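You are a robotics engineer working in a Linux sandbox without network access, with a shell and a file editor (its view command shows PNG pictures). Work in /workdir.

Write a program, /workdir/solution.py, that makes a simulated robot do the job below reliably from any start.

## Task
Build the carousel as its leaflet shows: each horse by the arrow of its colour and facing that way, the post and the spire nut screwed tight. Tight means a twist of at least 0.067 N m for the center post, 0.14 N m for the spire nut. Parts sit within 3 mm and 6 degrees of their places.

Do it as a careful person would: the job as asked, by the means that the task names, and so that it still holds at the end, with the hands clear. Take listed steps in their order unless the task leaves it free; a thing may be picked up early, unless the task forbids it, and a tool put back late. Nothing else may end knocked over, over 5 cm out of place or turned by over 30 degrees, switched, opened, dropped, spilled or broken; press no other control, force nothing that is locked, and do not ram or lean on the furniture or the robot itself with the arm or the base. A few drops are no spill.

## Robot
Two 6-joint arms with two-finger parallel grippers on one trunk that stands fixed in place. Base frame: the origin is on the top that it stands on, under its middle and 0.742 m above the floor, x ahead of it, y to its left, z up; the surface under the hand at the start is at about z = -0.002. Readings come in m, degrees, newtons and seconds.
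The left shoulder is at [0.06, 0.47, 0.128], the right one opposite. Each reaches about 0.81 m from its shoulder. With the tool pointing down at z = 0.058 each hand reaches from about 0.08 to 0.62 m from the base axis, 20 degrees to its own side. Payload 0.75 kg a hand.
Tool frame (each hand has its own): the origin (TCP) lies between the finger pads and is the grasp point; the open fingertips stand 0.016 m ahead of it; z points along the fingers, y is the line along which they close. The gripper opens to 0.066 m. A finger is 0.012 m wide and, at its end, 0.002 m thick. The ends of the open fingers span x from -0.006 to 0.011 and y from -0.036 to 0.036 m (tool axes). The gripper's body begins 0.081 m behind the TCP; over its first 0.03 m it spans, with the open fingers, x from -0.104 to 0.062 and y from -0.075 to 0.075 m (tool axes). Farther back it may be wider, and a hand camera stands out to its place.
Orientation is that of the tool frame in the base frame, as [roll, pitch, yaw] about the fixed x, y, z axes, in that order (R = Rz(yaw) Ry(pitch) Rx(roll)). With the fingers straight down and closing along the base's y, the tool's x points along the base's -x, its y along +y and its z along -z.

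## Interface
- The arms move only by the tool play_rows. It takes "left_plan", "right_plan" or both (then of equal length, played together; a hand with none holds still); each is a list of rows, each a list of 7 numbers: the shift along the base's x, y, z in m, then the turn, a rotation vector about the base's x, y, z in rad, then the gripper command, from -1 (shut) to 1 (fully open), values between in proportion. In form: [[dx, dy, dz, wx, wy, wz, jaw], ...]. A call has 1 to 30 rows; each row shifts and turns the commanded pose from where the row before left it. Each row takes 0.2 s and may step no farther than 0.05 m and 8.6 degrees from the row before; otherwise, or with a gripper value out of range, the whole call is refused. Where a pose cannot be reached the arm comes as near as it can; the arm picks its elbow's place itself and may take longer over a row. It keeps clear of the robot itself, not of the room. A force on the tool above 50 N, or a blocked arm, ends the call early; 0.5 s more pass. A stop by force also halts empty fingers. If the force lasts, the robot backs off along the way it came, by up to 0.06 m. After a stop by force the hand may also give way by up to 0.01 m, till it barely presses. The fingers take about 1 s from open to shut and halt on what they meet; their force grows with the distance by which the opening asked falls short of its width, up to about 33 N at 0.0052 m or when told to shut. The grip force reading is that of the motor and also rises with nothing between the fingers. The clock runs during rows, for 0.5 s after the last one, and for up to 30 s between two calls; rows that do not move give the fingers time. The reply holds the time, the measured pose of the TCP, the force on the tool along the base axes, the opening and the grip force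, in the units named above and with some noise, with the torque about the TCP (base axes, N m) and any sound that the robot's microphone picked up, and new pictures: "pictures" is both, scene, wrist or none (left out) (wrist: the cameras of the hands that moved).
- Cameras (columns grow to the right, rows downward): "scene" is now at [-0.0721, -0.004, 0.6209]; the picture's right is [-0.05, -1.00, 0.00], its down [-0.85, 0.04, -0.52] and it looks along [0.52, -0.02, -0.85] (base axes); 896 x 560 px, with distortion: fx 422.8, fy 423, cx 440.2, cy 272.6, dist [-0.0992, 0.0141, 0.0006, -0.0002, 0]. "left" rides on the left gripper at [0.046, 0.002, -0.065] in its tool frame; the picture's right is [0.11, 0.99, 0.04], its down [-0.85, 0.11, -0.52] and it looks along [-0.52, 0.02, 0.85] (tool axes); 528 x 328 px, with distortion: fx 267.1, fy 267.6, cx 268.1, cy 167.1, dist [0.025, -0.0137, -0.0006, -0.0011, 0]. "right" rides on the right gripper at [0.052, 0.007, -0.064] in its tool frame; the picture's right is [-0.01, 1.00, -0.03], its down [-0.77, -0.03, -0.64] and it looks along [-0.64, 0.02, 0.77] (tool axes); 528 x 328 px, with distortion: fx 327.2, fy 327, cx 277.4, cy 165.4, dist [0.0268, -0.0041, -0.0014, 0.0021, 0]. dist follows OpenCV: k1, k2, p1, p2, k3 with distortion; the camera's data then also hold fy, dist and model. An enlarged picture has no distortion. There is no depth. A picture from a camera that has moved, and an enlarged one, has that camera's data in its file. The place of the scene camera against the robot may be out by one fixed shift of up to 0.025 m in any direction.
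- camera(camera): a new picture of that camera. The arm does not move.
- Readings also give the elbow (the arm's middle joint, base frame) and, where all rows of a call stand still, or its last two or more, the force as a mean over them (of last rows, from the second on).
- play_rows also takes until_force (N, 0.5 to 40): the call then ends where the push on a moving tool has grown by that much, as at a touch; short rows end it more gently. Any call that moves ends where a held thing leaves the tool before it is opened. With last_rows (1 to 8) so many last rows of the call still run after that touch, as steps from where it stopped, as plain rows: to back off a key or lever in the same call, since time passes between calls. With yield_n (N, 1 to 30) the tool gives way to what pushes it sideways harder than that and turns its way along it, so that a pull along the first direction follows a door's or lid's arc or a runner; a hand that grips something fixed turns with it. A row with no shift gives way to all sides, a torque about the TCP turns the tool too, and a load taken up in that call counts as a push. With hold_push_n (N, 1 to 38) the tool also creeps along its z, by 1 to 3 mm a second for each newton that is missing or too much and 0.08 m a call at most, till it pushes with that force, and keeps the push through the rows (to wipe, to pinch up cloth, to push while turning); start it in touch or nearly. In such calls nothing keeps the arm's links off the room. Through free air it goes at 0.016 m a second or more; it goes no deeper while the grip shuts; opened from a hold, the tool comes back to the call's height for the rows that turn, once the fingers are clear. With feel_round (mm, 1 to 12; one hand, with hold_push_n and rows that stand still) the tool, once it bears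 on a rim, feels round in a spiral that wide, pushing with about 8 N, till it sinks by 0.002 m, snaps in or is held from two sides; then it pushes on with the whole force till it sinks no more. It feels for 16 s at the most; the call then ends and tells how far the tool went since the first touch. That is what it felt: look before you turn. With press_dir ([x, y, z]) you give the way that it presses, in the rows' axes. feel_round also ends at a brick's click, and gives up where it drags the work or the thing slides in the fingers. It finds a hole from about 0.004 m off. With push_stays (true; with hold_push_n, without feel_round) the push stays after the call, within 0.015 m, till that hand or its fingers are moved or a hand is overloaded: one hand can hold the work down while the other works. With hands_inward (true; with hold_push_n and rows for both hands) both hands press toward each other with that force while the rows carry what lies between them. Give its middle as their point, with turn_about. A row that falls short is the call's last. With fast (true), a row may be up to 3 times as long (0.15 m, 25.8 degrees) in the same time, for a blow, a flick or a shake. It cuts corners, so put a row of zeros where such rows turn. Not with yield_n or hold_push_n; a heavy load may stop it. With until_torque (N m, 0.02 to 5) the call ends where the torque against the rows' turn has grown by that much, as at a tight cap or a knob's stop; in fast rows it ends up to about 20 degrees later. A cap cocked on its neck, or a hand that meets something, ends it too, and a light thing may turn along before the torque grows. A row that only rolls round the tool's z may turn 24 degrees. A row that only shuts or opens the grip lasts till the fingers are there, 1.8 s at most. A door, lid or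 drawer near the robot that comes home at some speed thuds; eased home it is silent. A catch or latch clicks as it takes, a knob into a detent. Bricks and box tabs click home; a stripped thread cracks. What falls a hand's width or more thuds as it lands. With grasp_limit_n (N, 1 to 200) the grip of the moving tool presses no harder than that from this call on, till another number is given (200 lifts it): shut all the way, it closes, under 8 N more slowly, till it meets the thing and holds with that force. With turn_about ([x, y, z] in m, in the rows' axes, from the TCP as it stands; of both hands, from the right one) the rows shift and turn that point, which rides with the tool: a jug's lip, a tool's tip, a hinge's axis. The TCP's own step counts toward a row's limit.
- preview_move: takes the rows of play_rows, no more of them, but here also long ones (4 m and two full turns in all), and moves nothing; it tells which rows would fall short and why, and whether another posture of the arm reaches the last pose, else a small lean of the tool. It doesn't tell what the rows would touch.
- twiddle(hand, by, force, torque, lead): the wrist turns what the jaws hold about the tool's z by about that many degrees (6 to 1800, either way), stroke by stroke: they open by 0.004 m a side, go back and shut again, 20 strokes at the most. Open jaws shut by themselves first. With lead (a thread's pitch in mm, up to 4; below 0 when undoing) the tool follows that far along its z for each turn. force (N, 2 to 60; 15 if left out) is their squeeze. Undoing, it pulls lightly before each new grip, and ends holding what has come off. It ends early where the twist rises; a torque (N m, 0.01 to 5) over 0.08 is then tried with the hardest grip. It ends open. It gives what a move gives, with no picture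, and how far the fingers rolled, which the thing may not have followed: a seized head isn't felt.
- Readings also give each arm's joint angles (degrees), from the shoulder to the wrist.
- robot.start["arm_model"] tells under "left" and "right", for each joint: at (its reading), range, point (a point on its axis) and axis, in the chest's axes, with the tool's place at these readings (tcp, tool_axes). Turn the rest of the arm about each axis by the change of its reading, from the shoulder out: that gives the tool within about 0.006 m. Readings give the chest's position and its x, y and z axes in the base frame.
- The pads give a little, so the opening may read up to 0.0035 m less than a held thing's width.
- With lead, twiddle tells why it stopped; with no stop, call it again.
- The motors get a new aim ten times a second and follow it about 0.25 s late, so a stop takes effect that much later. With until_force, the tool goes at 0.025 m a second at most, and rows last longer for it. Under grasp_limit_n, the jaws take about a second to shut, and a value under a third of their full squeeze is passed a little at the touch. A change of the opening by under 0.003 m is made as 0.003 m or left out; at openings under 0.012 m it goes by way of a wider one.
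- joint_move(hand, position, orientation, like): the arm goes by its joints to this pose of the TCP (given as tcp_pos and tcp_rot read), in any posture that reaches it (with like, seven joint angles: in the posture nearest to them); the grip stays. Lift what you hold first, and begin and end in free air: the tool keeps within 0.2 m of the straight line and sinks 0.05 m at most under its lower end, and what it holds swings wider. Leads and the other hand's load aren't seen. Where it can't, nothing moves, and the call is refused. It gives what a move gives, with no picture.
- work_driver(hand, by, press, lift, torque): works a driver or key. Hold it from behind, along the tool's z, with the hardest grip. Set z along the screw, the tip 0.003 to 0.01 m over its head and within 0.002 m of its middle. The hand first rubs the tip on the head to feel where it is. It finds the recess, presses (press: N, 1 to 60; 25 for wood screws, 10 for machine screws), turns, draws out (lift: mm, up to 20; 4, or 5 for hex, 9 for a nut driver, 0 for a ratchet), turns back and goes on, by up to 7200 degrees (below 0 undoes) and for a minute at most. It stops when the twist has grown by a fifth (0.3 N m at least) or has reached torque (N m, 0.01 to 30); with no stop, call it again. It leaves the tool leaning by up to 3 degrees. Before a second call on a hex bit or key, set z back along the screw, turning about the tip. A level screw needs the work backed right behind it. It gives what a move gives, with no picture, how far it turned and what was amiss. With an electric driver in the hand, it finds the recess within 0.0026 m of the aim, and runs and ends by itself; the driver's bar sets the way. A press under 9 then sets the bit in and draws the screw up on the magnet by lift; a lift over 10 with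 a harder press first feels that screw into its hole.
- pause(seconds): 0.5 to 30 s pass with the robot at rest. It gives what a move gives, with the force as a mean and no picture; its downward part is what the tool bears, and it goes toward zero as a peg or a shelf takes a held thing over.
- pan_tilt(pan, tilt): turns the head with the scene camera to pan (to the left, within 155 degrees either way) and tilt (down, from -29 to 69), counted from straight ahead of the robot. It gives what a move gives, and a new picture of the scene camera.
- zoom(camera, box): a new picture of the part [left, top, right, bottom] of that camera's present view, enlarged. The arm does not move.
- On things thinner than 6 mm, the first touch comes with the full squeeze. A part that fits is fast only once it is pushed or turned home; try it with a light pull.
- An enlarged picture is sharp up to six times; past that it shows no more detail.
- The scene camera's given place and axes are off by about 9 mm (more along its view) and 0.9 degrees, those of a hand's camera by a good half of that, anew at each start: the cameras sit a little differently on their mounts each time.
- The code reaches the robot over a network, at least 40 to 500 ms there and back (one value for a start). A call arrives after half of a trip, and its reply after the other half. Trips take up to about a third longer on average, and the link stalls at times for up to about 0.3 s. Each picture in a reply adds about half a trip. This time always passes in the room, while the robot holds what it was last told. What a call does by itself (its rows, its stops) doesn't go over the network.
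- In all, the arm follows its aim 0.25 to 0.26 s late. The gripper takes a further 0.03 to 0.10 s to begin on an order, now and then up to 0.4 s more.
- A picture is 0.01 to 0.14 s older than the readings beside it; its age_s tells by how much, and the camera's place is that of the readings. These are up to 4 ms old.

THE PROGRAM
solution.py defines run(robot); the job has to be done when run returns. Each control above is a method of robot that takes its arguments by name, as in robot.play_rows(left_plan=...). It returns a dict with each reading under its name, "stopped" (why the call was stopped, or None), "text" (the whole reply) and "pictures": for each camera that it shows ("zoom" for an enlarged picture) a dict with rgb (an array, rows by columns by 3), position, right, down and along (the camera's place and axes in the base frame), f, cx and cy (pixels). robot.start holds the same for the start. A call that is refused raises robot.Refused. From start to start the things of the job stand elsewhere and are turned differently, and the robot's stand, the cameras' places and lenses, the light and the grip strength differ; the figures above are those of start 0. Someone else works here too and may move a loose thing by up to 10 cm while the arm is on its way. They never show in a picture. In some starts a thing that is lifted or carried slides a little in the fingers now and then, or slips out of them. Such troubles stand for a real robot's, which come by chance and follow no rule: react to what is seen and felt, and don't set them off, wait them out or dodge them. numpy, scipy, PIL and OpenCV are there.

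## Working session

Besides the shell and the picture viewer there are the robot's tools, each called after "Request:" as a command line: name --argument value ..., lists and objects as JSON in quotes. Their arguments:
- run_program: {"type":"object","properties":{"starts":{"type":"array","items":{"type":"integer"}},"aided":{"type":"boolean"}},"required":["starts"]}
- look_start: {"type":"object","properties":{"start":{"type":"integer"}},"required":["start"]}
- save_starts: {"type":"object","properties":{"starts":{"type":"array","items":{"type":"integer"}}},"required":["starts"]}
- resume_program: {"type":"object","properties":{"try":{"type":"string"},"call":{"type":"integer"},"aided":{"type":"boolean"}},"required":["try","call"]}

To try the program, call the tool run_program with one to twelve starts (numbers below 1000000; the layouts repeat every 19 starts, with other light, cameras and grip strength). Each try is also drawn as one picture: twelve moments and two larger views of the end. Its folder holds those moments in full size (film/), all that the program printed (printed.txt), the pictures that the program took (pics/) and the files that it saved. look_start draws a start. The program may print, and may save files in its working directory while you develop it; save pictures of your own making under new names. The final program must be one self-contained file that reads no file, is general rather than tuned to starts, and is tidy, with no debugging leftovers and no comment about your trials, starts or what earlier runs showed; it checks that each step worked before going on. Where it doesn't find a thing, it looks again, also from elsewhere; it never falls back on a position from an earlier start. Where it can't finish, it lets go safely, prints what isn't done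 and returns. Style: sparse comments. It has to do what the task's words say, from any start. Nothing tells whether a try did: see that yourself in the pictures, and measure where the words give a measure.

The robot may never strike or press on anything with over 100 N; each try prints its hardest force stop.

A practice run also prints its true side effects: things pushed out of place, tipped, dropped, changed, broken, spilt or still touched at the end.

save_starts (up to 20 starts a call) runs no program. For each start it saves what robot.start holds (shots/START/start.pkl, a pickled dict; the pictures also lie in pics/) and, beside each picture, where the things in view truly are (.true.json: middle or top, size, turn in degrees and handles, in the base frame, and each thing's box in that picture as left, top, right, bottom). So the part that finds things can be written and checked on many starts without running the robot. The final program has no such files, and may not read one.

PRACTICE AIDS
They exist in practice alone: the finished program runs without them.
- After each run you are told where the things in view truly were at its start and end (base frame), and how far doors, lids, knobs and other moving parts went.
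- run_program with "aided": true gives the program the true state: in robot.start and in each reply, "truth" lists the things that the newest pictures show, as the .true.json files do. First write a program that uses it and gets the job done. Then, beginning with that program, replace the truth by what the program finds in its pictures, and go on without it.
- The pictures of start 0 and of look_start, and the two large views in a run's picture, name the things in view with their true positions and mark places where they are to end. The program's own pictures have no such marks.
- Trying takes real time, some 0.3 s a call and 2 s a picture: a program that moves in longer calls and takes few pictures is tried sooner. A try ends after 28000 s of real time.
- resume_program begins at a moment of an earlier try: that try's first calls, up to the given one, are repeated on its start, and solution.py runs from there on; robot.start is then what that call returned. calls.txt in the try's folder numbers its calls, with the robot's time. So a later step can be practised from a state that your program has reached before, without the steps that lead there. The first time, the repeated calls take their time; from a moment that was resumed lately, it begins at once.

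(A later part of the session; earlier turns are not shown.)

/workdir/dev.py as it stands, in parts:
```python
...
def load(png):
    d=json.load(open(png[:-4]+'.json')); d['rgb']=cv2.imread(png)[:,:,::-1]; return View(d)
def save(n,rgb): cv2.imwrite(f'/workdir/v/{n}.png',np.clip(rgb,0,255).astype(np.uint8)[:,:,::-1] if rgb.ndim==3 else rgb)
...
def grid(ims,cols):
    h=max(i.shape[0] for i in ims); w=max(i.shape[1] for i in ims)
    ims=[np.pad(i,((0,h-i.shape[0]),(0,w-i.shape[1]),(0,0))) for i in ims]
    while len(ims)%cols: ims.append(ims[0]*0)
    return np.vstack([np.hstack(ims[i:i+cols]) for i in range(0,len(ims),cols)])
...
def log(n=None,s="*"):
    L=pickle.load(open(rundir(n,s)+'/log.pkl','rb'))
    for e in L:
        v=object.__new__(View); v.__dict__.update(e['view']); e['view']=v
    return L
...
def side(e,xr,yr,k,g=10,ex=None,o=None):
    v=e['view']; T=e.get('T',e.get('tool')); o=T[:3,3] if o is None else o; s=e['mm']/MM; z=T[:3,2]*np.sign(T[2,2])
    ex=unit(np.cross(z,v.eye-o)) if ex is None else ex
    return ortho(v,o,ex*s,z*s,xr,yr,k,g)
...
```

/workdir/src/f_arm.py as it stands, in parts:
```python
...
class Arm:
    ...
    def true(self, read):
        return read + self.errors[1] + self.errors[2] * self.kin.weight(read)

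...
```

```bash
cd /workdir && cat src/f_arm.py src/g_room.py src/h_kit.py
```

```text
# ---------------------------------------------------------------- an arm

class Arm:
    """Moves in true joint angles. The readings differ from them, and each joint trails its aim by some slack."""
    OPEN = 66 * MM
    SLACK = np.array([.2, 1.15, .5, .3, .25, .25]) * DEG
    JITTER = np.array([.05, .08, .12, .06, .08, .08]) * DEG

    def __init__(self, robot, side):
        self.robot, self.side = robot, side
        self.kin = Kinematics(robot.start, side)
        self.errors = np.zeros((3, 6))  # of the camera's mount, of the joints' zeros, and their sag
        self.note(robot.start)
        self.lens = View(robot.start["pictures"][side])
        self.bracket = inv(self.kin.fk(self.read)) @ self.lens.told
        self.aim, self.slack = self.read.copy(), self.SLACK.copy()
        self.doubt = np.array([np.diag([s, .2 * s]) ** 2 for s in self.SLACK])
        self.opening = self.OPEN
        self.load = None

    def note(self, reply):
        self.reply = reply
        self.read = self.kin.joints(reply, self.side)
        self.gap = reply[self.side + "_finger_gap"]

    def true(self, read):
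        return read + self.errors[1] + self.errors[2] * self.kin.weight(read)

    def reading(self, q):
        read = q - self.errors[1]
        for _ in range(2):
            read = read + q - self.true(read)
        return read

    @property
    def q(self):
        return self.true(self.read)

    @property
    def T(self):
        return self.kin.fk(self.q)

    @property
    def mount(self):
        return nudged(self.bracket, self.errors[0])

    def solve(self, T, margin=5 * DEG):
        """True joint angles for a pose that keep off the limits, the stretched elbow and the straight wrist."""
        q = self.kin.ik(T)
        if q is None:
            return None
        low, high = self.kin.limits.T.copy()
        low[2], low[4] = self.kin.bend + 8 * DEG + margin, 12 * DEG + margin
        both = np.array([q, q - self.errors[1]])
        return q if np.all((both > low + margin) & (both < high - margin)) else None

    def send(self, aims, **options):
        """Play one row for each aim. Returns why the robot stopped, if it did."""
        jaw = float(np.clip(2 * self.opening / self.OPEN - 1, -1, 1))
        rows, at = [], self.kin.fk(self.aim)
        for aim in aims:
            to = self.kin.fk(aim)
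            step = offset(at, to)
            count = int(max(norm(step[:3]) / .049, norm(step[3:]) / (8.5 * DEG))) + 1
            rows += [(step / count).tolist() + [jaw]] * count
            at, self.aim = to, aim.copy()
        for part in np.array_split(rows, (len(rows) + 29) // 30):
            self.note(self.robot.play_rows(**{self.side + "_plan": part.tolist()}, **options))
            if self.reply["stopped"]:
                self.lose_aim()
                return self.reply["stopped"]
        return None

    def lose_aim(self):
        self.aim = self.read.copy()
        self.doubt[:, 0, 0] += (3 * DEG) ** 2

    def follow(self, path, free=True):
        """Run through joint angles, a row each. In free air this also shows where the aim and the slack are."""
        want = np.array([self.read] + [self.reading(q) for q in path])
        way, aims = np.zeros(6), []
        for a, b in zip(want, want[1:]):
            way = np.where(np.abs(b - a) > .002 * DEG, np.sign(b - a), way)
            aims += [a + way * self.slack] * (not aims) + [b + way * self.slack]
        stopped = self.send(aims + aims[-1:])
        if stopped:
            raise Mishap(f"the {self.side} arm was stopped: {stopped}")
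        if free:
            travel = np.abs(want[-1] - want[0]).max()
            for j in np.flatnonzero(way):
                h = np.array([1, way[j]])
                P = self.doubt[j] + np.diag([self.JITTER[j] + .02 * travel, .005 * self.slack[j]]) ** 2
                gain = P @ h / (h @ P @ h + self.JITTER[j] ** 2)
                fix = gain * (self.aim[j] - way[j] * self.slack[j] - self.read[j])
                self.aim[j] -= fix[0]
                self.slack[j] = np.clip(self.slack[j] + fix[1], .3 * self.SLACK[j], 2.5 * self.SLACK[j])
                self.doubt[j] = P - np.outer(gain, h @ P)

    def sweep(self, corners):
        """Go straight in joint space from corner to corner, easing in and out."""
        path, a = [], self.q
        for b in corners:
            poses = [self.kin.fk(q) for q in [a] + between(a, b, 6)]
            steps = np.array([offset(A, B) for A, B in zip(poses, poses[1:])])
            rows = int(6 * max(norm(steps[:, :3]).max() / .032, norm(steps[:, 3:]).max() / (5.5 * DEG))) + 3
            path += [a + (b - a) * t * t * (3 - 2 * t) for t in between(0, 1, rows)]
            a = b
        self.follow(path + [a])

    def trace(self, poses, free=True):
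        path = [self.solve(T, 0) for T in poses]
        if any(q is None for q in path):
            raise Mishap(f"the {self.side} arm can't reach on")
        self.follow(path, free)

    def glide(self, T, pace=6 * MM, free=True):
        """Go along a straight line, by pace each row."""
        A = self.T
        step = offset(A, T)
        rows = int(max(norm(step[:3]), .08 * norm(step[3:])) / pace) + 1
        self.trace([nudged(A, step * t * t * (3 - 2 * t)) for t in between(0, 1, rows)], free)

    def settle(self, T, point, tolerance, along=Z, tries=10):
        """Edge a point of the hand up to where it is in pose T, by as few joints as will do.

        The tolerances are for: across and along the given direction, tilt, and turn about the vertical."""
        W = np.diag(1 / np.array(tolerance)[[0, 0, 1, 2, 2, 3]])
        W[:2, 2] = -along[:2] / along[2] / tolerance[0]
        for left in range(tries, -1, -1):
            q = self.q
            miss = W @ offset(self.T @ pose(p=point), T @ pose(p=point))
            if max(norm(miss[:2]), np.abs(miss).max()) < 1 or not left:
                return norm(miss[:2]) * tolerance[0]
            J, moves = W @ self.kin.jacobian(q, point), []
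            for used in list(itertools.product((0, 1), repeat=6))[1:]:
                A = J * used
                step = np.linalg.solve(A.T @ A + np.eye(6) / (2 * DEG) ** 2, A.T @ miss)
                moves.append((np.sum((miss - A @ step) ** 2) + np.sum((A * (self.JITTER + .1 * np.abs(step))) ** 2), step))
            useful = [m for m in moves if norm(miss - J @ m[1]) < max(.8 * norm(miss), .9)] or moves
            step = min(useful, key=lambda m: m[0])[1]
            self.follow(between(q, q + step, int(np.abs(step).max() / DEG) + 1))

    def grip(self, opening, force=200):
        self.opening = opening
        self.send([self.aim] * 2, grasp_limit_n=force)


# ---------------------------------------------------------------- keeping clear

def box(low, high):
    return pose(p=np.add(low, high) / 2), np.subtract(high, low) / 2, False


def can(radius, low, high):
    return pose(p=(0, 0, (low + high) / 2)), np.array([radius, radius, (high - low) / 2]), True


def rod(a, b, radius):
    return pose(rot(swing(Z, b - a)), (a + b) / 2), np.array([radius, radius, norm(b - a) / 2]), True


def stood(hull, T, mm):
    """The solids of a hull that is given in millimetres, at a pose."""
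    return [(T @ pose(A[:3, :3], A[:3, 3] * mm), half * mm, is_round) for A, half, is_round in hull]


def balls_of(solids):
    """Balls (x, y, z, radius) that about cover the outside of some solids."""
    balls = []
    for T, half, is_round in solids:
        r = half.min()
        xs, ys, zs = (np.linspace(r - h, h - r, int(np.ceil((h - r) / max(.6 * r, 4 * MM) - .2)) + 1) for h in half)
        if is_round:
            turns = np.linspace(0, 2 * np.pi, min(3 * len(xs) - 2, 24), endpoint=False)
            points = [xs[-1] * heading(a) + z * Z for a in turns for z in zs]
        else:
            points = list(itertools.product(xs, ys, zs))
        balls += [[*p, r] for p in apply(T, points)]
    return np.array(balls)


class Solids:
    """Boxes and cylinders on a table."""

    def __init__(self, solids, floor=-1.):
        self.axes = np.stack([T[:3, :3].T for T, _, _ in solids], -1)
        self.origin = np.stack([T[:3, 3] @ T[:3, :3] for T, _, _ in solids], -1)[:, None]
        self.half = np.stack([half for _, half, _ in solids], -1)[:, None]
        self.round = np.array([is_round for _, _, is_round in solids])
        self.floor = floor

    def distances(self, P, which=slice(None)):
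        x, y, z = np.abs(P @ self.axes[..., which] - self.origin[..., which])
        is_round = self.round[which]
        d = np.array([np.where(is_round, np.sqrt(x * x + y * y), x), np.where(is_round, 0, y), z]) - self.half[..., which]
        return np.sqrt(np.sum(np.maximum(d, 0) ** 2, 0)) + np.minimum(d.max(0), 0)

    def gap(self, P, radii, enough=.06):
        middle = P.mean(0)
        near = self.distances(middle[None])[0] < (norm(P - middle) + radii).max() + enough
        d = self.distances(P, near).min(1, initial=1.)
        return min((np.minimum(d, P[:, 2] - self.floor) - radii).min(), enough)

    def block(self, P, eye):
        """Which points have a solid on their line of sight, short of the camera's own housing."""
        start = P @ self.axes - self.origin
        along = unit(eye - P) @ self.axes + 1e-9
        sides = np.array([(-self.half - start) / along, (self.half - start) / along])
        enter, leave = sides.min(0), sides.max(0)
        a, b = np.sum(along[:2] ** 2, 0), np.sum(along[:2] * start[:2], 0)
        spread = b * b - a * (np.sum(start[:2] ** 2, 0) - self.half[0] ** 2)
        chord = np.where(self.round, np.sign(spread) * np.sqrt(np.abs(spread)) / a, np.inf)
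        enter = np.maximum(np.maximum(enter.max(0), -b / a - chord), MM)
        leave = np.minimum(np.minimum(leave.min(0), -b / a + chord), norm(eye - P)[:, None] - .025)
        return np.any(enter < leave, 1)


def finger_balls():
    balls = []
    for z in (15, 11, 7, 2, -4, -11, -19, -28, -39, -52, -68):
        wide, r = np.interp(z, [-55, 16], [30, 6]), np.interp(z, [-55, 16], [13.5, 1])
        balls += [(x, r, z, r) for x in np.linspace(r - wide, wide - r, 4)]
    return np.array(balls) * MM


FINGER = finger_balls()
HAND = [box((-22, -77, -110), (22, 77, -79)), box((-130, -26, -176), (-58, 26, -104)),
        box((-60, -30, -170), (30, 30, -108)), box((20, -9, -94), (68, 15, -68))]
HAND_BALLS = balls_of(stood(HAND, np.eye(4), MM)) + [0, 0, 0, 3 * MM]
MAST = [can(.065, 0, .05), rod(np.array([.01, 0, 0]), np.array([-.1, 0, .6]), .03),
        box((-.17, -.07, .55), (-.03, .07, .68))]


def pedestal(arm):
    return stood([can(75, -130, 20), box((-200, -105, -130), (105, 105, -118)), box((-200, -60, -130), (0, 60, -60))],
                 pose(p=arm.kin.shoulder), MM)


class Space:
    """The room that one arm has, with its fingers at some opening and perhaps a load (balls in the tool frame)."""

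    def __init__(self, arm, solids, opening, load=None):
        self.arm, self.solids = arm, solids
        finger = FINGER + [0, opening / 2, 0, 0]
        self.balls = np.vstack([HAND_BALLS, finger, finger * [1, -1, 1, 1]] + ([] if load is None else [load]))

    def gap(self, q):
        shoulder = self.arm.kin.shoulder
        elbow, wrist, T = self.arm.kin.chain(q)
        P, radii = apply(T, self.balls[:, :3]), self.balls[:, 3]
        links = np.array(between(shoulder, elbow, 6)[1:] + between(elbow, wrist, 7))
        gap = min(self.solids.gap(P, radii), self.solids.gap(links, .048))
        if norm(P - shoulder).min() < .3:
            gap = min(gap, Solids(pedestal(self.arm) + [rod(shoulder, elbow, .045)]).gap(P, radii))
        return min(gap, .1 * max(80 * DEG - q[4], 165 * DEG - abs(q[5])))  # the hand's bracket by the forearm

    def passes(self, a, b, margin):
        """Whether the straight way in joint space is free. Its ends may be nearer to things than the margin."""
        length = np.abs(b - a) @ [.5, .5, .4, .25, .25, .12] + 1e-6
        first, last = self.gap(a), self.gap(b)
        s = 0.
        while s < length:
            gap = self.gap(a + (b - a) * s / length)
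            if gap < min(margin, first - 2 * MM + .04 * s, last - 2 * MM + .04 * (length - s)):
                return False
            s += max(gap, 8 * MM)
        return True

    def route(self, a, b, margin):
        """Corners of a free way from a to b, or None."""
        if self.passes(a, b, margin):
            return [b]
        random = np.random.default_rng(0)
        spread = np.array([.25, .3, .3, .2, .3, .3])
        low, high = self.arm.kin.limits.T + [[12 * DEG], [-12 * DEG]]
        low[[2, 4]] = 35 * DEG, 25 * DEG
        nodes, free = [a, b], {(0, 1): False}
        for wide in (.4, .8, 1.5):
            for t in np.tile([0, 0, .25, .5, .75, 1, 1], 4):
                q = np.clip(a + (b - a) * t + wide * (spread * random.normal(size=6) - [0, .4, 0, 0, 0, 0]), low, high)
                if self.gap(q) > margin:
                    nodes.append(q)
            lengths = norm((np.array(nodes)[:, None] - nodes) * [1, 1, .8, .4, .4, .3]) + .15
            while True:
                for (i, j), ok in free.items():
                    lengths[i, j] = lengths[j, i] = lengths[i, j] * ok
                before = dijkstra(lengths, indices=1, return_predecessors=True)[1]
                if before[0] < 0:
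                    break
                way = [0]
                while way[-1] != 1:
                    way.append(before[way[-1]])
                for leg in map(tuple, map(sorted, zip(way, way[1:]))):
                    if leg not in free:
                        free[leg] = self.passes(nodes[leg[0]], nodes[leg[1]], margin)
                    if not free[leg]:
                        break
                else:
                    return [nodes[i] for i in way[1:]]
        return None


# ---------------------------------------------------------------- the kit

COLOURS = ["black", "pink", "green", "white", "blue", "yellow"]
SLOT_RADIUS = 52
ARROW = [(60, -16), (66, -16), (66, 4), (70, 4), (63, 18), (56, 4), (60, 4)]
SLOT = [(49.65, -5.3), (54.2, -5.3), (54.2, 5.3), (49.65, 5.3)]
MARKS = [placed(Outline(c, 2.5), pose(rz(i * 60 * DEG))) for i in range(6) for c in (ARROW, SLOT)]
PLATFORM = Shape(Lathe([(75.35, -11), (75.35, 0), (0, 0)]), *MARKS)
STUD = Shape(Lathe([(0, 0), (3.8, 0), (3.8, 10.6), (3.1, 12), (0, 12)], 1., (1, 3), rough=.25))
POST = Shape(Lathe([(0, 0), (8.1, 0), (8.1, 30), (8.1, 102), (6.3, 104), (3, 104), (3, 161), (2.8, 161.1), (2.8, 171),
                    (2, 172.3), (0, 172.3)], 1.5, (1, 5, 9)))
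DRUM = Shape(Lathe([(0, 0), (9, 0), (19.2, 0), (19.2, 103.5), (9, 103.5), (0, 103.5)],
                   lines=[(19.3, z) for z in (5.3, 11.3, 92.2, 98.2)], rough=.2))
DISC = Shape(Lathe([(0, 0), (77, 0), (77, 16), (11.2, 16), (11.2, 34), (3.6, 34), (0, 34)], 1.5, rough=.2))
CANOPY = Shape(Lathe([(0, 0), (72, 0), (12, 31.5), (12, 44), (3.6, 44), (0, 44)], 1.5, rough=.2))
COLLAR = Shape(Lathe([(0, 0), (4.5, 0), (14.3, 0), (14.3, 12.4), (4.5, 12.4), (0, 12.4)], 1.2, rough=.2))
NUT = Shape(Lathe([(0, 0), (3.4, 0), (11.8, 0), (11.8, 12), (6.6, 15), (9.7, 21), (9.3, 24), (3.8, 29), (1, 37.3),
                   (0, 37.3)], 1., (1, 2, 3)))
HORSE = Shape(
    Block((-4.9, -1.9, -10), (4.9, 1.9, 1), 1.), Block((-7.9, -4.9, 0), (7.9, 4.9, 3), 1.),
    Lathe([(0, 3), (2, 3), (2, 39), (2, 52), (2, 86.8), (0, 86.8)], 1.5, ()),
    limb((-6, 45.4), (4.6, 45.2), (6.8, 6.8), rings=(1, 2), rough=.4),
    limb((-6, 45.5), (-17.7, 46.3), (6.1, 5.2, 3.8, 1.5)), limb((4.6, 45.3), (15.3, 45.5), (6.1, 5.9, 4.8, 1.8)),
    limb((10.5, 48.5), (16.5, 63), (4.3, 2.6)), limb((18.3, 62.3), (24.8, 55.5), (2.6, 1.8)),
    limb((6, 50.7), (15, 65.7), (.5, 1.7, 1.7, .8)), limb((-16, 48.7), (-21, 48.8), (1.3, 1.4)),
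    limb((-21.3, 49), (-23.2, 35.5), (1.3, 1.8, .7)),
    *[limb(a, b, radii, y) for y in (-3.8, 3.8) for a, b, radii in (
        ((10, 42.5), (18.5, 39), (2.6, 2)), ((18, 39), (16.4, 28.8), (1.6, 1.1)),
        ((-11.5, 43.5), (-13, 34.5), (2.8, 2)), ((-13, 34.5), (-19 - y / 2, 25), (1.6, 1.1)))])


class Thing:
    """Something on the table or in a hand. While it is held, its pose follows the hand."""

    def __init__(self, name, T, hull, shape=None):
        self.name, self.hull, self.shape = name, hull, shape
        self.holder = None
        self.T = T

    @property
    def T(self):
        return self.holder.T @ self.local if self.holder else self.local

    @T.setter
    def T(self, T):
        self.local = inv(self.holder.T) @ T if self.holder else T

    def solids(self, T=None):
        return stood(self.hull, self.T if T is None else T, Shape.mm)
```

```bash
cd /workdir && cat src/i_bench.py src/j_calib.py src/x_dev.py e.py e_cal.py dev.py mk.sh
```

```text
# ---------------------------------------------------------------- the robot among the things

def aimed(eye, at, roll=0):
    """The pose of a camera that looks at a point."""
    along = unit(at - eye)
    right = unit(np.cross(along, Z))
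    return pose(np.column_stack([right, np.cross(along, right), along]) @ rz(roll), eye)


def leaning(p, azimuth, lean, roll=0):
    """A tool pose with the wrist leaning toward an azimuth. Without roll, the camera is on that side too."""
    return pose(rz(azimuth) @ ry(np.pi + lean) @ rz(np.pi + roll), p)


class Bench:
    def __init__(self, robot):
        self.robot = robot
        self.arms = [Arm(robot, side) for side in ("left", "right")]
        for arm, other in zip(self.arms, self.arms[::-1]):
            arm.camera, arm.other = Camera(robot, arm.side, arm), other
        self.scene = Camera(robot, "scene")
        self.things = {}
        self.table = -.004

    def limbs(self, arm, q=None):
        elbow, wrist, T = arm.kin.chain(arm.q if q is None else q)
        y = arm.gap / 2 / MM
        fingers = [box((-x, min(s * y, s * (y + t)), low), (x, max(s * y, s * (y + t)), high)) for s in (-1, 1)
                   for x, t, low, high in ((9, 5, 6, 17), (13, 9, -6, 6), (20, 16, -28, -6), (30, 27, -81, -28))]
        return stood(HAND + fingers, T, MM) + [rod(arm.kin.shoulder, elbow, .05), rod(elbow, wrist, .045),
                                               rod(wrist - .04 * T[:3, 2], wrist + .04 * T[:3, 2], .04),
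                                               rod(elbow - .05 * Z, elbow + .05 * Z, .05)]

    def clutter(self, without=()):
        return MAST + [s for t in self.things.values() if t not in without and not t.holder for s in t.solids()]

    def space(self, arm, without=(), alone=False, besides=()):
        solids = self.clutter(without) + pedestal(arm.other) + list(besides)
        if not alone:
            solids += self.limbs(arm.other) + (arm.other.load.solids() if arm.other.load else [])
        load = balls_of(arm.load.solids(inv(arm.T) @ arm.load.T)) if arm.load else None
        return Space(arm, Solids(solids, self.table), arm.gap, load)

    def travel(self, arm, q, margin=.025):
        """Go to some joint angles round everything, if need be after getting the other arm out of the way."""
        for part in (1, 1, .4):
            space = self.space(arm)
            if space.gap(q) >= min(margin * part, self.space(arm, alone=True).gap(q)):
                corners = space.route(arm.q, q, margin * part)
                if corners:
                    return arm.sweep(corners)
            if norm(q - self.rest(arm)) > .1:
                self.park(arm.other)
        raise Mishap(f"the {arm.side} arm has no free way")

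    def rest(self, arm):
        return arm.kin.ik(leaning(arm.kin.shoulder * [1, 1.05, 1] + [.23, 0, .2], np.pi, 20 * DEG))

    def park(self, arm):
        if norm(arm.q - self.rest(arm)) > .1:
            self.travel(arm, self.rest(arm))

    def screen(self, without=(), moved=()):
        """A test for points that the arms or the things hide in a view."""
        solids = Solids(self.clutter(without) + [s for arm in self.arms for s in self.limbs(arm) + pedestal(arm)]
                        + [s for arm in self.arms if arm.load and arm.load not in without for s in arm.load.solids()])
        return lambda P, view: solids.block(P, view.eye)

    def vantage(self, arm, points, rises, distances, cost=None, without=(), besides=()):
        """Joint angles from which the hand's camera sees the points, clear of everything and of some more solids."""
        points = np.reshape(points, (-1, 3))
        at, unmount, options = points.mean(0), inv(arm.mount), []
        for azimuth, (i, rise), (k, far), roll in itertools.product(
                np.arange(0, 360, 15) * DEG, enumerate(rises), enumerate(distances), np.arange(90, 271, 45) * DEG):
            way = heading(azimuth) * np.cos(rise * DEG) + Z * np.sin(rise * DEG)
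            q = arm.solve(aimed(at + far * way, at, roll) @ unmount, 8 * DEG)
            if q is not None and abs(q[3]) < 100 * DEG:
                options.append((.3 * (i + k) + .2 * norm(q[[3, 5]]) + (cost(way) if cost else 0), q, at + far * way))
        space = self.space(arm, besides=besides)
        screens = Solids(self.clutter(without) + self.limbs(arm.other) + list(besides))
        best = None
        for price, q, eye in sorted(options, key=lambda o: o[0]):
            if best and price > best[0]:
                break
            price += 4 * screens.block(points, eye).mean()
            if (not best or price < best[0]) and space.gap(q) > .025:
                best = price, q


# ---------------------------------------------------------------- calibration on the platform's marks

def slopes(f, x):
    r = f(x)
    return r, np.array([(f(x + 1e-6 * e) - r) / 1e-6 for e in np.eye(len(x))]).T


class Calibration:
    """Finds the arms' errors, the base's place and the kit's size from hand pictures of the platform."""
    SPREAD = np.r_[.03, .03, .006, .1, .04, np.tile(np.r_[[.006] * 3, [.01] * 3, [2 * DEG] * 3, [4 * DEG] * 3,
                                                          [.1 * DEG] * 2, [.4 * DEG] * 4], 2)]

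    def __init__(self, bench):
        self.bench, self.base = bench, bench.things["base"]
        self.guess = self.base.T
        self.x = np.zeros(41)
        self.x[4] = Shape.mm / MM - 1
        self.info = np.diag(self.SPREAD ** -2.)
        self.sightings = []

    def columns(self, arm):
        return np.r_[0:5, np.arange(18) + 5 + 18 * self.bench.arms.index(arm)]

    def place(self, x):
        return nudged(self.guess, np.r_[x[:3], 0, 0, x[3]])

    def misfit(self, arm, read, seen):
        """How far a sighting lies from the base's place, and how that changes with the unknowns."""
        weight = arm.kin.weight(read)

        def miss(x):
            camera = arm.kin.fk(read + x[11:17] + x[17:] * weight) @ nudged(arm.bracket, x[5:11])
            return offset(self.place(x), camera @ pose(seen[:3, :3], seen[:3, 3] * (1 + x[4])))

        J = np.zeros((6, 41))
        r, J[:, self.columns(arm)] = slopes(miss, self.x[self.columns(arm)])
        return r, J

    def sighting(self, camera, T):
        seen = inv(camera) @ T
        return pose(seen[:3, :3], seen[:3, 3] * MM / Shape.mm)

    def weights(self, camera, spread):
        lever = np.eye(6)
        lever[:3, 3:] = np.cross(np.eye(3), self.base.T[:3, 3] - camera[:3, 3]).T
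        return np.linalg.inv(spread + lever @ np.linalg.inv(stiffness(.25 * MM, .06 * DEG)) @ lever.T)

    def solve(self):
        H = np.diag(self.SPREAD ** -2.)
        g = H @ self.x
        self.strains = []
        for arm, read, seen, W in self.sightings:
            r, J = self.misfit(arm, read, seen)
            self.strains.append(r @ W @ r)
            W = W / np.sqrt(1 + r @ W @ r / 30)
            H, g = H + J.T @ W @ J, g + J.T @ W @ r
        self.x, self.info = self.x - np.linalg.solve(H, g), H
        for arm in self.bench.arms:
            arm.errors = self.x[self.columns(arm)[5:]].reshape(3, 6)
        self.base.T, Shape.mm = self.place(self.x), MM * (1 + self.x[4])

    def viewpoints(self, arm, count=60):
        random, space, middle = np.random.default_rng(1), self.bench.space(arm, alone=True), self.base.T[:3, 3]
        found = []
        for _ in range(6000):
            azimuth, roll, rise, far = random.uniform([-np.pi, -np.pi, .6, .2], [np.pi, np.pi, 1.5, .42])
            camera = aimed(middle + far * (heading(azimuth) * np.cos(rise) + Z * np.sin(rise)), middle, roll)
            q = arm.solve(camera @ inv(arm.mount), 10 * DEG)
            if q is not None and abs(q[3]) < 70 * DEG and space.gap(q) > .055:
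                J = self.misfit(arm, q, self.sighting(camera, self.base.T))[1]
                found.append((q, J.T @ self.weights(camera, np.linalg.inv(stiffness(.2 * MM, .15 * DEG))) @ J))
                if len(found) == count:
                    break
        return found

    def watch(self, arm):
        """Take one picture of the platform and learn from it. Returns whether it showed the platform."""
        camera, T = arm.camera.T, self.base.T
        J = self.misfit(arm, arm.read, self.sighting(camera, T))[1]
        spread = np.sqrt(np.diag(J @ np.linalg.solve(self.info, J.T)))
        shift, turn = spread[:3].max() + MM, spread[3:].max() + .01
        view = arm.camera.shot(T[:3, 3], .08 + 2.5 * shift)
        ray = unit(T[:3, 3] - view.eye)
        variants = [nudged(T, np.r_[min(a * shift, .02) * ray, b * turn * ray]) for a in (-1, 0, 1) for b in (-1, 0, 1)]
        fit = seek(PLATFORM, T, view, stiffness(3 * shift, 3 * turn), 2.5 * shift, min(2 * MM, shift / 2), variants,
                   self.bench.screen([self.base]))
        trace("cal", arm.side, fit, shift * 1000, offset(T, fit.T) * 1000)
        if fit.share < .5 or fit.support < 120:
            return False
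        self.sightings.append((arm, arm.read, self.sighting(camera, fit.T), self.weights(camera, fit.spread)))
        for _ in range(2):
            self.solve()
        return True

    def run(self, arm, count=9):
        choices, good = self.viewpoints(arm), 0
        for _ in range(min(2 * count, len(choices))):
            gains = [np.linalg.slogdet(self.info + H)[1] - .5 * norm(q - arm.q) for q, H in choices]
            self.bench.travel(arm, choices.pop(int(np.argmax(gains)))[0], .05)
            good += self.watch(arm)
            if good == count:
                return
        raise Mishap(f"the {arm.side} hand's camera doesn't find the platform")

import pickle,time,os,sys
np.set_printoptions(precision=2,suppress=True,linewidth=200)
LOG=[]; _N=[0]
def draw(fit,k=1.5,crop=True,size=420):
    out=[]
    for s in fit.sights:
        px=s.view.project(apply(fit.T,s.P)+getattr(s,'shift',0)); o=np.zeros(2); kk=k; sz=tuple((s.view.size*k).astype(int))
        if crop:
            c,w=((px.min(0)+px.max(0))/2,np.ptp(px,axis=0).max()*1.25+20) if len(px)>3 else (s.view.size/2,s.view.size[0])
            kk=size/w; o=c-w/2; sz=(size,size)
        im=cv2.warpAffine(s.view.rgb,np.array([[kk,0,-o[0]*kk],[0,kk,-o[1]*kk]]),sz,flags=cv2.INTER_CUBIC)
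        w=getattr(s,'weight',np.zeros(len(px)))
        for p,a in zip((px-o)*kk,w): cv2.circle(im,tuple(np.round(p*16).astype(int)),12,(0,255,0) if a>.5 else (255,0,255),-1,cv2.LINE_AA,4)
        cv2.putText(im,'%.2f n%d'%(w.mean() if len(w) else 0,len(w)),(3,14),0,.5,(255,255,0))
        out.append(im)
    return out
def trace(*a):
    o=[]
    for x in a:
        if isinstance(x,Fit):
            _N[0]+=1; o.append('[#%d %s n%d st%.0f]'%(_N[0],' '.join('%.2f'%s for s in x.shares),x.support,x.strain))
            if x.sights and not globals().get('OFFLINE'):
                os.makedirs('fits',exist_ok=True); im=np.hstack(draw(x)); cv2.putText(im,'#%d'%_N[0],(3,410),0,.6,(255,255,0)); cv2.imwrite('fits/%03d.jpg'%_N[0],im[:,:,::-1])
        elif isinstance(x,float): o.append('%.2f'%x)
        else: o.append(str(x))
    print('c%d'%CALLS[0],*o,flush=True)
CALLS=[0]
class Counted:
    def __init__(s,r): s.r=r; s.start=r.start; s.Refused=r.Refused; s.truth={}; s.keep(r.start)
    def keep(s,rep):
        t=rep.get('truth') or []
        for x in (t['things'] if isinstance(t,dict) else t): s.truth[x['name']]=x
    def __getattr__(s,n):
        if n.startswith('__') or n=='r': raise AttributeError(n)
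        def f(**k):
            CALLS[0]+=1; rep=getattr(s.r,n)(**k); s.keep(rep); return rep
        return f
def keep(tag,view,**more):
    v=object.__new__(View); v.__dict__.update({k:x for k,x in view.__dict__.items() if k not in('camera','tensors','maps')})
    LOG.append(dict(tag=tag,view=v.__dict__,mm=Shape.mm,**more))
def dump(): pickle.dump(LOG,open('log.pkl','wb'))
def mmdeg(d): return d/np.r_[[MM]*3,[DEG]*3]
def truth_boxes(b):
    th=b.robot.truth; t=th['carousel base']; Shape.mm=MM*t['size'][0]/.16; b.table=t['foot_top_z'][0]; yaw=t['yaw']*DEG
    c=np.array(t['centre'])-.008*heading(yaw+np.pi/2); c[2]=t['foot_top_z'][1]-.012
    b.things['base']=Thing('base',pose(rz(yaw+120*DEG),c),[can(95,-59,-5),can(76,-10,0)])
    for n,t in th.items():
        if n!='carousel base':
            h=np.array(t['size'])/2/Shape.mm; b.things[n]=Thing(n,pose(rz(t['yaw']*DEG),t['centre']),[box(-h,h)] if 'ho' in n or 'leaf' in n else [can(h[0],-h[2],h[2])])

import json,glob,io
def fill_truth(robot):
    c=np.array(robot.truth['carousel base']['centre'][:2]) if 'carousel base' in robot.truth else None
    for n in range(19):
        th={}
        for f in glob.glob(f'/workdir/shots/{n+19}/pics/*.true.json')+glob.glob(f'/workdir/shots/{n}/pics/*.true.json'):
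            for t in json.load(open(f))['things']: th[t['name']]=t
        if all(norm(np.subtract(th[k]['centre'],t['centre'])[:2])<.003 for k,t in robot.truth.items() if k in th and 'horse' not in k):
            for k in th: robot.truth.setdefault(k,th[k])
            return n
class _P(pickle.Pickler):
    def persistent_id(s,o):
        if isinstance(o,Counted): return 'robot'
        if isinstance(o,(type,Shape)) or callable(o):
            for k,v in globals().items():
                if v is o and (isinstance(o,Shape) or getattr(o,'__module__','')==trace.__module__): return k
def checkpoint(b,name):
    f=open(name+'.state','wb'); _P(f).dump((b,Shape.mm,CALLS[0],b.robot.truth)); f.close(); print('CHECKPOINT',name,CALLS[0],flush=True)
def restore(robot,path):
    u=pickle.Unpickler(open(glob.glob('/workdir/runs/'+path+'.state')[0],'rb')); u.persistent_load=lambda k: robot if k=='robot' else globals()[k]
    b,Shape.mm,CALLS[0],robot.truth=u.load(); return b
def run(robot):
    b=restore(Counted(robot),'012_start0/cal')
    try: show(b)
    finally: dump()
def show(b):
    L,R=b.arms; B=b.things['base']
    for tag,p,m,rise,far in (('stud',.006,.012,12,.2),('base',-.03,.09,20,.3)):
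        p=B.T[:3,3]+Z*p; q=b.vantage(R,p,[rise,rise+10],[far,far+.04],without=[B]); b.travel(R,q); keep(tag,R.camera.shot(p,m),T=B.T)
    for n,a,down,w,lift,spots in (('black carousel horse',L,4,20,.03,[(0,.06),(-.04,.015)]),('center post',L,10,20,.04,[(-.08,.015),(.015,.015),(.07,.03)]),('mirror drum',L,-2,56,.01,[(0,.06),(-.05,.025)]),
            ('ceiling disc',R,-5,40,.01,[(0,.05)]),('striped canopy',R,-6,46,.01,[(0,.05)]),('canopy collar',R,-7,48,.01,[(0,.018)])):
        t=b.things[n]; o=a.other; h=t.solids()[0][1][2]; p=t.T[:3,3]+Z*(h-down*MM); az=np.arctan2(*(a.kin.shoulder-p)[1::-1])
        G=leaning(p,yaw_of(t.T)+np.pi if 'horse' in n else az,0)
        a.grip(w*MM); b.travel(a,a.solve(shifted(G,Z*.06))); a.glide(shifted(G,Z*.025)); a.glide(shifted(G,Z*.003),3*MM); a.settle(G,[0,0,0],[1*MM,1*MM,DEG,DEG],tries=5)
        keep(n+' pre',a.camera.shot(),T=t.T,tool=a.T)
        a.grip(0); trace(n,'gap',a.gap*1000,a.reply[a.side+'_finger_force']); T=t.T; t.holder=a; t.T=T; a.load=t
        a.glide(shifted(G,Z*lift),2*MM,free=False); a.glide(shifted(G,Z*(lift+.05)))
        S=leaning([.22,.09 if a is L else -.09,.2+2*h*.6],np.arctan2(a.kin.shoulder[1],-.16)+(np.pi/2 if 'horse' in n else 0),0)
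        b.travel(a,a.solve(S)); keep(n+' own',a.camera.shot(),T=t.T,tool=a.T)
        for k,(z,m) in enumerate(spots):
            for rise in (0,-25) if z<=0 else (0,):
                p=apply(t.T,Z*z); want=heading(np.arctan2(a.kin.shoulder[1],-.16)+np.pi)
                q=b.vantage(o,p,[rise,rise+10],[.19,.23] if m>.03 else [.15,.19],lambda w:-10*w@want)
                if q is None: trace('no view'); continue
                b.travel(o,q); keep(n+' %d %d'%(k,rise),o.camera.shot(p,m),T=t.T,tool=a.T)
        if 'horse' in n:
            p=apply(t.T,Z*0); b.travel(o,b.vantage(o,p,[0],[.19],lambda w:-10*w@want)); keep('grip side',o.camera.shot(a.T[:3,3]+Z*.03,.06),tool=a.T)
            b.travel(a,a.solve(S@pose(rz(np.pi/2)))); keep(n+' end',o.camera.shot(p,.06),T=t.T); keep('grip front',o.camera.shot(a.T[:3,3]+Z*.03,.06),tool=a.T); keep(n+' endtab',o.camera.shot(p-.04*Z,.015),T=t.T)
        b.park(o); b.travel(a,a.solve(shifted(G,Z*(lift+.05)))); up={'black carousel horse':.013,'center post':.029}.get(n,.004)
        a.glide(shifted(G,Z*up)); G=T@inv(t.local); e=a.settle(shifted(G,Z*up),[0,0,2*h],[.5*MM,1.5*MM,DEG,DEG]); a.glide(shifted(G,-Z*.001),1*MM,free=False); trace('put',e*1000,mmdeg(offset(G,a.T)))
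        keep(n+' put',b.scene.shot(t.T[:3,3],.09))
        a.grip(w*MM); t.holder=a.load=None; t.T=T; a.glide(shifted(G,Z*.06))
def calibrated(robot):
    robot=Counted(robot); fill_truth(robot); b=Bench(robot); truth_boxes(b)
    for a in b.arms: b.park(a)
    keep('scene',b.scene.shot()); truth_boxes(b); B0=b.things['base'].T
    c=Calibration(b)
    for a in b.arms: c.run(a); b.park(a)
    D=c.base.T@inv(B0)
    for t in b.things.values():
        if t is not c.base: t.T=D@t.T
    checkpoint(b,'cal')
    return b
import glob,pickle,json,sys,os,time
for _f in sorted(glob.glob('/workdir/src/[a-x]_*.py')): exec(compile(open(_f).read(),_f,'exec'))
np.set_printoptions(precision=2,suppress=True,linewidth=200)
def load(png):
    d=json.load(open(png[:-4]+'.json')); d['rgb']=cv2.imread(png)[:,:,::-1]; return View(d)
def save(n,rgb): cv2.imwrite(f'/workdir/v/{n}.png',np.clip(rgb,0,255).astype(np.uint8)[:,:,::-1] if rgb.ndim==3 else rgb)
def rundir(n=None,s="*"):
    return sorted(glob.glob('/workdir/runs/*'))[-1] if n is None else glob.glob(f'/workdir/runs/{int(n):03d}_start{s}')[0]
def ortho(v,o,ex,ey,xr,yr,k=5,grid=10):
    xs=np.arange(xr[0]*k,xr[1]*k)/k; ys=np.arange(yr[1]*k,yr[0]*k,-1)/k
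    P=np.array(o)+MM*(xs[None,:,None]*ex+ys[:,None,None]*ey)
    im=v.sample(v.project(P)).astype(np.uint8).copy(); o=im.copy()
    for i,x in enumerate(xs):
        if x%grid==0: cv2.line(o,(i,0),(i,9999),(0,255,255)); cv2.putText(im,'%d'%x,(i+2,10),0,.35,(255,255,0))
    for i,y in enumerate(ys):
        if y%grid==0: cv2.line(o,(0,i),(9999,i),(0,255,255)); cv2.putText(im,'%d'%y,(0,i-2),0,.35,(255,255,0))
    return (im*.75+o*.25).astype(np.uint8)
def grid(ims,cols):
    h=max(i.shape[0] for i in ims); w=max(i.shape[1] for i in ims)
    ims=[np.pad(i,((0,h-i.shape[0]),(0,w-i.shape[1]),(0,0))) for i in ims]
    while len(ims)%cols: ims.append(ims[0]*0)
    return np.vstack([np.hstack(ims[i:i+cols]) for i in range(0,len(ims),cols)])
OFFLINE=True
def log(n=None,s="*"):
    L=pickle.load(open(rundir(n,s)+'/log.pkl','rb'))
    for e in L:
        v=object.__new__(View); v.__dict__.update(e['view']); e['view']=v
    return L
class Fake:
    Refused=Exception
    def __init__(s,n):
        s.start=pickle.load(open(f'/workdir/shots/{n}/start.pkl','rb')); s.truth={}
        for f in glob.glob(f'/workdir/shots/{n%19+19}/pics/*.true.json')+glob.glob(f'/workdir/shots/{n}/pics/*.true.json'):
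            for t in json.load(open(f))['things']: s.truth[t['name']]=t
def view_of(r): return View(list(r['pictures'].values())[0])
def plot(series,w=560,h=330,title=''):
    im=np.full((h,w,3),255,np.uint8); A=np.vstack([np.c_[x,y] for x,y in series]); lo,hi=A.min(0),A.max(0)+1e-9
    for k,(x,y) in enumerate(series):
        p=((np.c_[x,y]-lo)/(hi-lo)*[w-20,-(h-40)]+[10,h-15]).astype(np.int32); c=[(0,0,255),(255,0,0),(0,150,0),(200,0,200),(0,150,150),(150,150,0)][k%6]
        cv2.polylines(im,[p],False,c,1,cv2.LINE_AA)
        for a in p: cv2.circle(im,tuple(map(int,a)),2,c,-1)
    cv2.putText(im,'%s x %.2f..%.2f y %.2f..%.2f'%(title,lo[0],hi[0],lo[1],hi[1]),(5,15),0,.45,(0,0,0))
    return im
def side(e,xr,yr,k,g=10,ex=None,o=None):
    v=e['view']; T=e.get('T',e.get('tool')); o=T[:3,3] if o is None else o; s=e['mm']/MM; z=T[:3,2]*np.sign(T[2,2])
    ex=unit(np.cross(z,v.eye-o)) if ex is None else ex
    return ortho(v,o,ex*s,z*s,xr,yr,k,g)
def hs(*ims):
    h=max(i.shape[0] for i in ims); return np.hstack([np.pad(i,((0,h-i.shape[0]),(0,4),(0,0))) for i in ims])
def vs(*ims):
    w=max(i.shape[1] for i in ims); return np.vstack([np.pad(i,((0,4),(0,w-i.shape[1]),(0,0))) for i in ims])
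cat src/[a-w]_*.py src/x_dev.py ${1:-e.py} > solution.py && python3 -c "import ast;ast.parse(open('solution.py').read())"
```

View /workdir/start0/pics/000_scene.png

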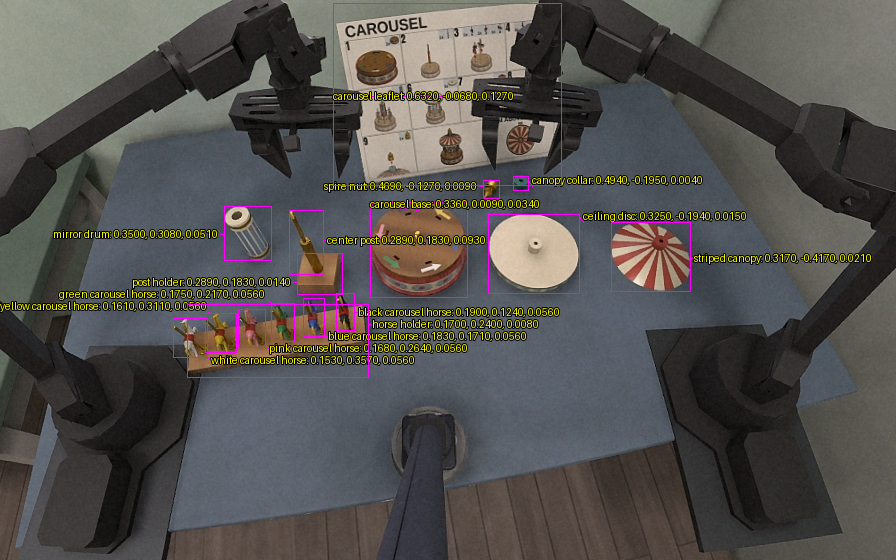

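```bash
cd /workdir && cat t.py; ls runs; cat runs/013_start0/printed.txt | tail -30; ls runs/013_start0; python3 -c "
import json,glob
d=json.load(open(glob.glob('shots/0/pics/*scene*.true.json')[0]))
print(json.dumps(d)[:5000])"
```

```text
from dev import *
L=log(13); ims=[]
for name,S,z,x in (('horse',HORSE,-37.5,-1.9),('post',POST,-86,0),('drum',DRUM,-52,0),('disc',DISC,-15,0),('striped',CANOPY,-20,0),('collar',COLLAR,-4,0)):
    E=[e for e in L if name in e['tag'] and not any(k in e['tag'] for k in('pre','put','end'))]
    T=E[0]['T']@pose(p=np.array([x,0,z])*E[0]['mm']); Shape.mm=E[0]['mm']; V=[e['view'] for e in E]
    for v in V: v.slack=.5*MM
    t=time.time(); f=Fit(S,T,V,stiffness(.003,.03),6*MM); print(name,time.time()-t,f.shares,mmdeg(offset(T,f.T)),f.shifts.ravel()*1000)
    ims+=draw(f,size=390)
save('a',grid(ims,5))
002_start12
003_start0
004_start0
005_start0
005_start16
006_start10
006_start3
007_start10
009_start0
009_start12
009_start14
009_start27
010_start12
011_start0
012_start0
013_start0
c59 black carousel horse gap 2.80 32.90
c85 put 0.12 [ 0.73 -1.23  6.15 -1.11 -0.08  0.13]
c96 center post gap 5.20 33.40
c123 put 2.84 [-1.12  0.34 -0.16 -0.18  0.   -0.06]
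c134 mirror drum gap 37.70 33.30
c153 put 0.21 [-0.8   0.82 -0.03 -0.03 -0.29 -0.18]
c165 ceiling disc gap 21.30 32.80
c183 put 0.01 [ 1.28 -0.39  0.12  0.13 -0.25  0.11]
c194 striped canopy gap 22.50 32.50
c209 put 0.13 [ 0.78  0.76  0.19  0.14 -0.61 -0.06]
c221 canopy collar gap 27.30 33.20
c236 put 0.44 [ 0.02 -0.32  0.06  0.46 -0.13 -0.16]
calls.txt
film
film.png
log.pkl
pics
printed.txt
solution.py
{"time_s": 0.0, "things": [{"name": "carousel base", "centre": [0.336, 0.009, 0.034], "size": [0.164, 0.18, 0.072], "yaw": -102.0, "tilt": 0, "foot_top_z": [-0.002, 0.071], "box": [370, 202, 467, 297]}, {"name": "white carousel horse", "centre": [0.153, 0.357, 0.056], "size": [0.056, 0.014, 0.1], "yaw": 9.0, "tilt": 0, "foot_top_z": [0.007, 0.106], "box": [173, 318, 207, 357]}, {"name": "blue carousel horse", "centre": [0.183, 0.171, 0.056], "size": [0.056, 0.014, 0.1], "yaw": 9.0, "tilt": 0, "foot_top_z": [0.007, 0.106], "box": [303, 298, 324, 336]}, {"name": "yellow carousel horse", "centre": [0.161, 0.311, 0.056], "size": [0.056, 0.014, 0.1], "yaw": 9.0, "tilt": 0, "foot_top_z": [0.007, 0.106], "box": [205, 313, 236, 352]}, {"name": "black carousel horse", "centre": [0.19, 0.124, 0.056], "size": [0.056, 0.014, 0.1], "yaw": 9.0, "tilt": 0, "foot_top_z": [0.007, 0.106], "box": [336, 293, 354, 330]}, {"name": "pink carousel horse", "centre": [0.168, 0.264, 0.056], "size": [0.056, 0.014, 0.1], "yaw": 9.0, "tilt": 0, "foot_top_z": [0.007, 0.106], "box": [238, 309, 265, 347]}, {"name": "green carousel horse", "centre": [0.175, 0.217, 0.056], "size": [0.056, 0.014, 0.1], "yaw": 9.0, "tilt": 0, "foot_top_z": [0.007, 0.106], "box": [271, 303, 294, 341]}, {"name": "mirror drum", "centre": [0.35, 0.308, 0.051], "size": [0.04, 0.04, 0.106], "yaw": -136.0, "tilt": 0, "foot_top_z":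 [-0.002, 0.104], "box": [224, 206, 271, 260]}, {"name": "ceiling disc", "centre": [0.325, -0.194, 0.015], "size": [0.159, 0.159, 0.035], "yaw": -78.0, "tilt": 0, "foot_top_z": [-0.002, 0.033], "box": [488, 214, 579, 293]}, {"name": "striped canopy", "centre": [0.317, -0.417, 0.021], "size": [0.149, 0.149, 0.045], "yaw": 33.0, "tilt": 0, "foot_top_z": [-0.002, 0.043], "box": [611, 222, 690, 291]}, {"name": "canopy collar", "centre": [0.494, -0.195, 0.004], "size": [0.031, 0.031, 0.013], "yaw": 9.0, "tilt": 0, "foot_top_z": [-0.002, 0.011], "box": [513, 176, 528, 190]}, {"name": "center post", "centre": [0.289, 0.183, 0.093], "size": [0.017, 0.017, 0.177], "yaw": 150.0, "tilt": 0, "foot_top_z": [0.004, 0.182], "box": [289, 210, 323, 274]}, {"name": "spire nut", "centre": [0.469, -0.127, 0.009], "size": [0.024, 0.024, 0.038], "yaw": 145.0, "tilt": 99, "foot_top_z": [-0.006, 0.024], "box": [483, 180, 499, 198]}, {"name": "post holder", "centre": [0.289, 0.183, 0.014], "size": [0.063, 0.063, 0.031], "yaw": -92.0, "tilt": 0, "foot_top_z": [-0.002, 0.03], "box": [297, 253, 342, 294]}, {"name": "horse holder", "centre": [0.17, 0.24, 0.008], "size": [0.283, 0.063, 0.019], "yaw": -81.0, "tilt": 0, "foot_top_z": [-0.002, 0.017], "box": [187, 304, 368, 377]}, {"name": "carousel leaflet", "centre": [0.632, -0.068, 0.127], "size": [0.409, 0.188, 0.258], "yaw": -80.0, "tilt": 0, "foot_top_z": [-0.002, 0.257], "box": [333, 3, 561, 185]}]}
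```

```bash
cd /workdir && cat > t.py <<'E'
from dev import *
L=log(13)
print([e['tag'] for e in L])
E=[e for e in L if 'collar' in e['tag']]
ims=[cv2.resize(e['view'].rgb,(528,328)) for e in E]
e=[e for e in E if e['tag'].endswith('0 0')][0]
ims.append(side(e,(-18,18),(-10,12),14,2))
save('a',grid(ims,3))
E
python3 t.py
```

```text
['stud', 'base', 'black carousel horse pre', 'black carousel horse own', 'black carousel horse 0 0', 'black carousel horse 0 -25', 'black carousel horse 1 0', 'black carousel horse 1 -25', 'grip side', 'black carousel horse end', 'grip front', 'black carousel horse endtab', 'black carousel horse put', 'center post pre', 'center post own', 'center post 0 0', 'center post 0 -25', 'center post 1 0', 'center post 2 0', 'center post put', 'mirror drum pre', 'mirror drum own', 'mirror drum 0 0', 'mirror drum 0 -25', 'mirror drum 1 0', 'mirror drum 1 -25', 'mirror drum put', 'ceiling disc pre', 'ceiling disc own', 'ceiling disc 0 0', 'ceiling disc 0 -25', 'ceiling disc put', 'striped canopy pre', 'striped canopy own', 'striped canopy 0 0', 'striped canopy 0 -25', 'striped canopy put', 'canopy collar pre', 'canopy collar own', 'canopy collar 0 0', 'canopy collar 0 -25', 'canopy collar put']
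```

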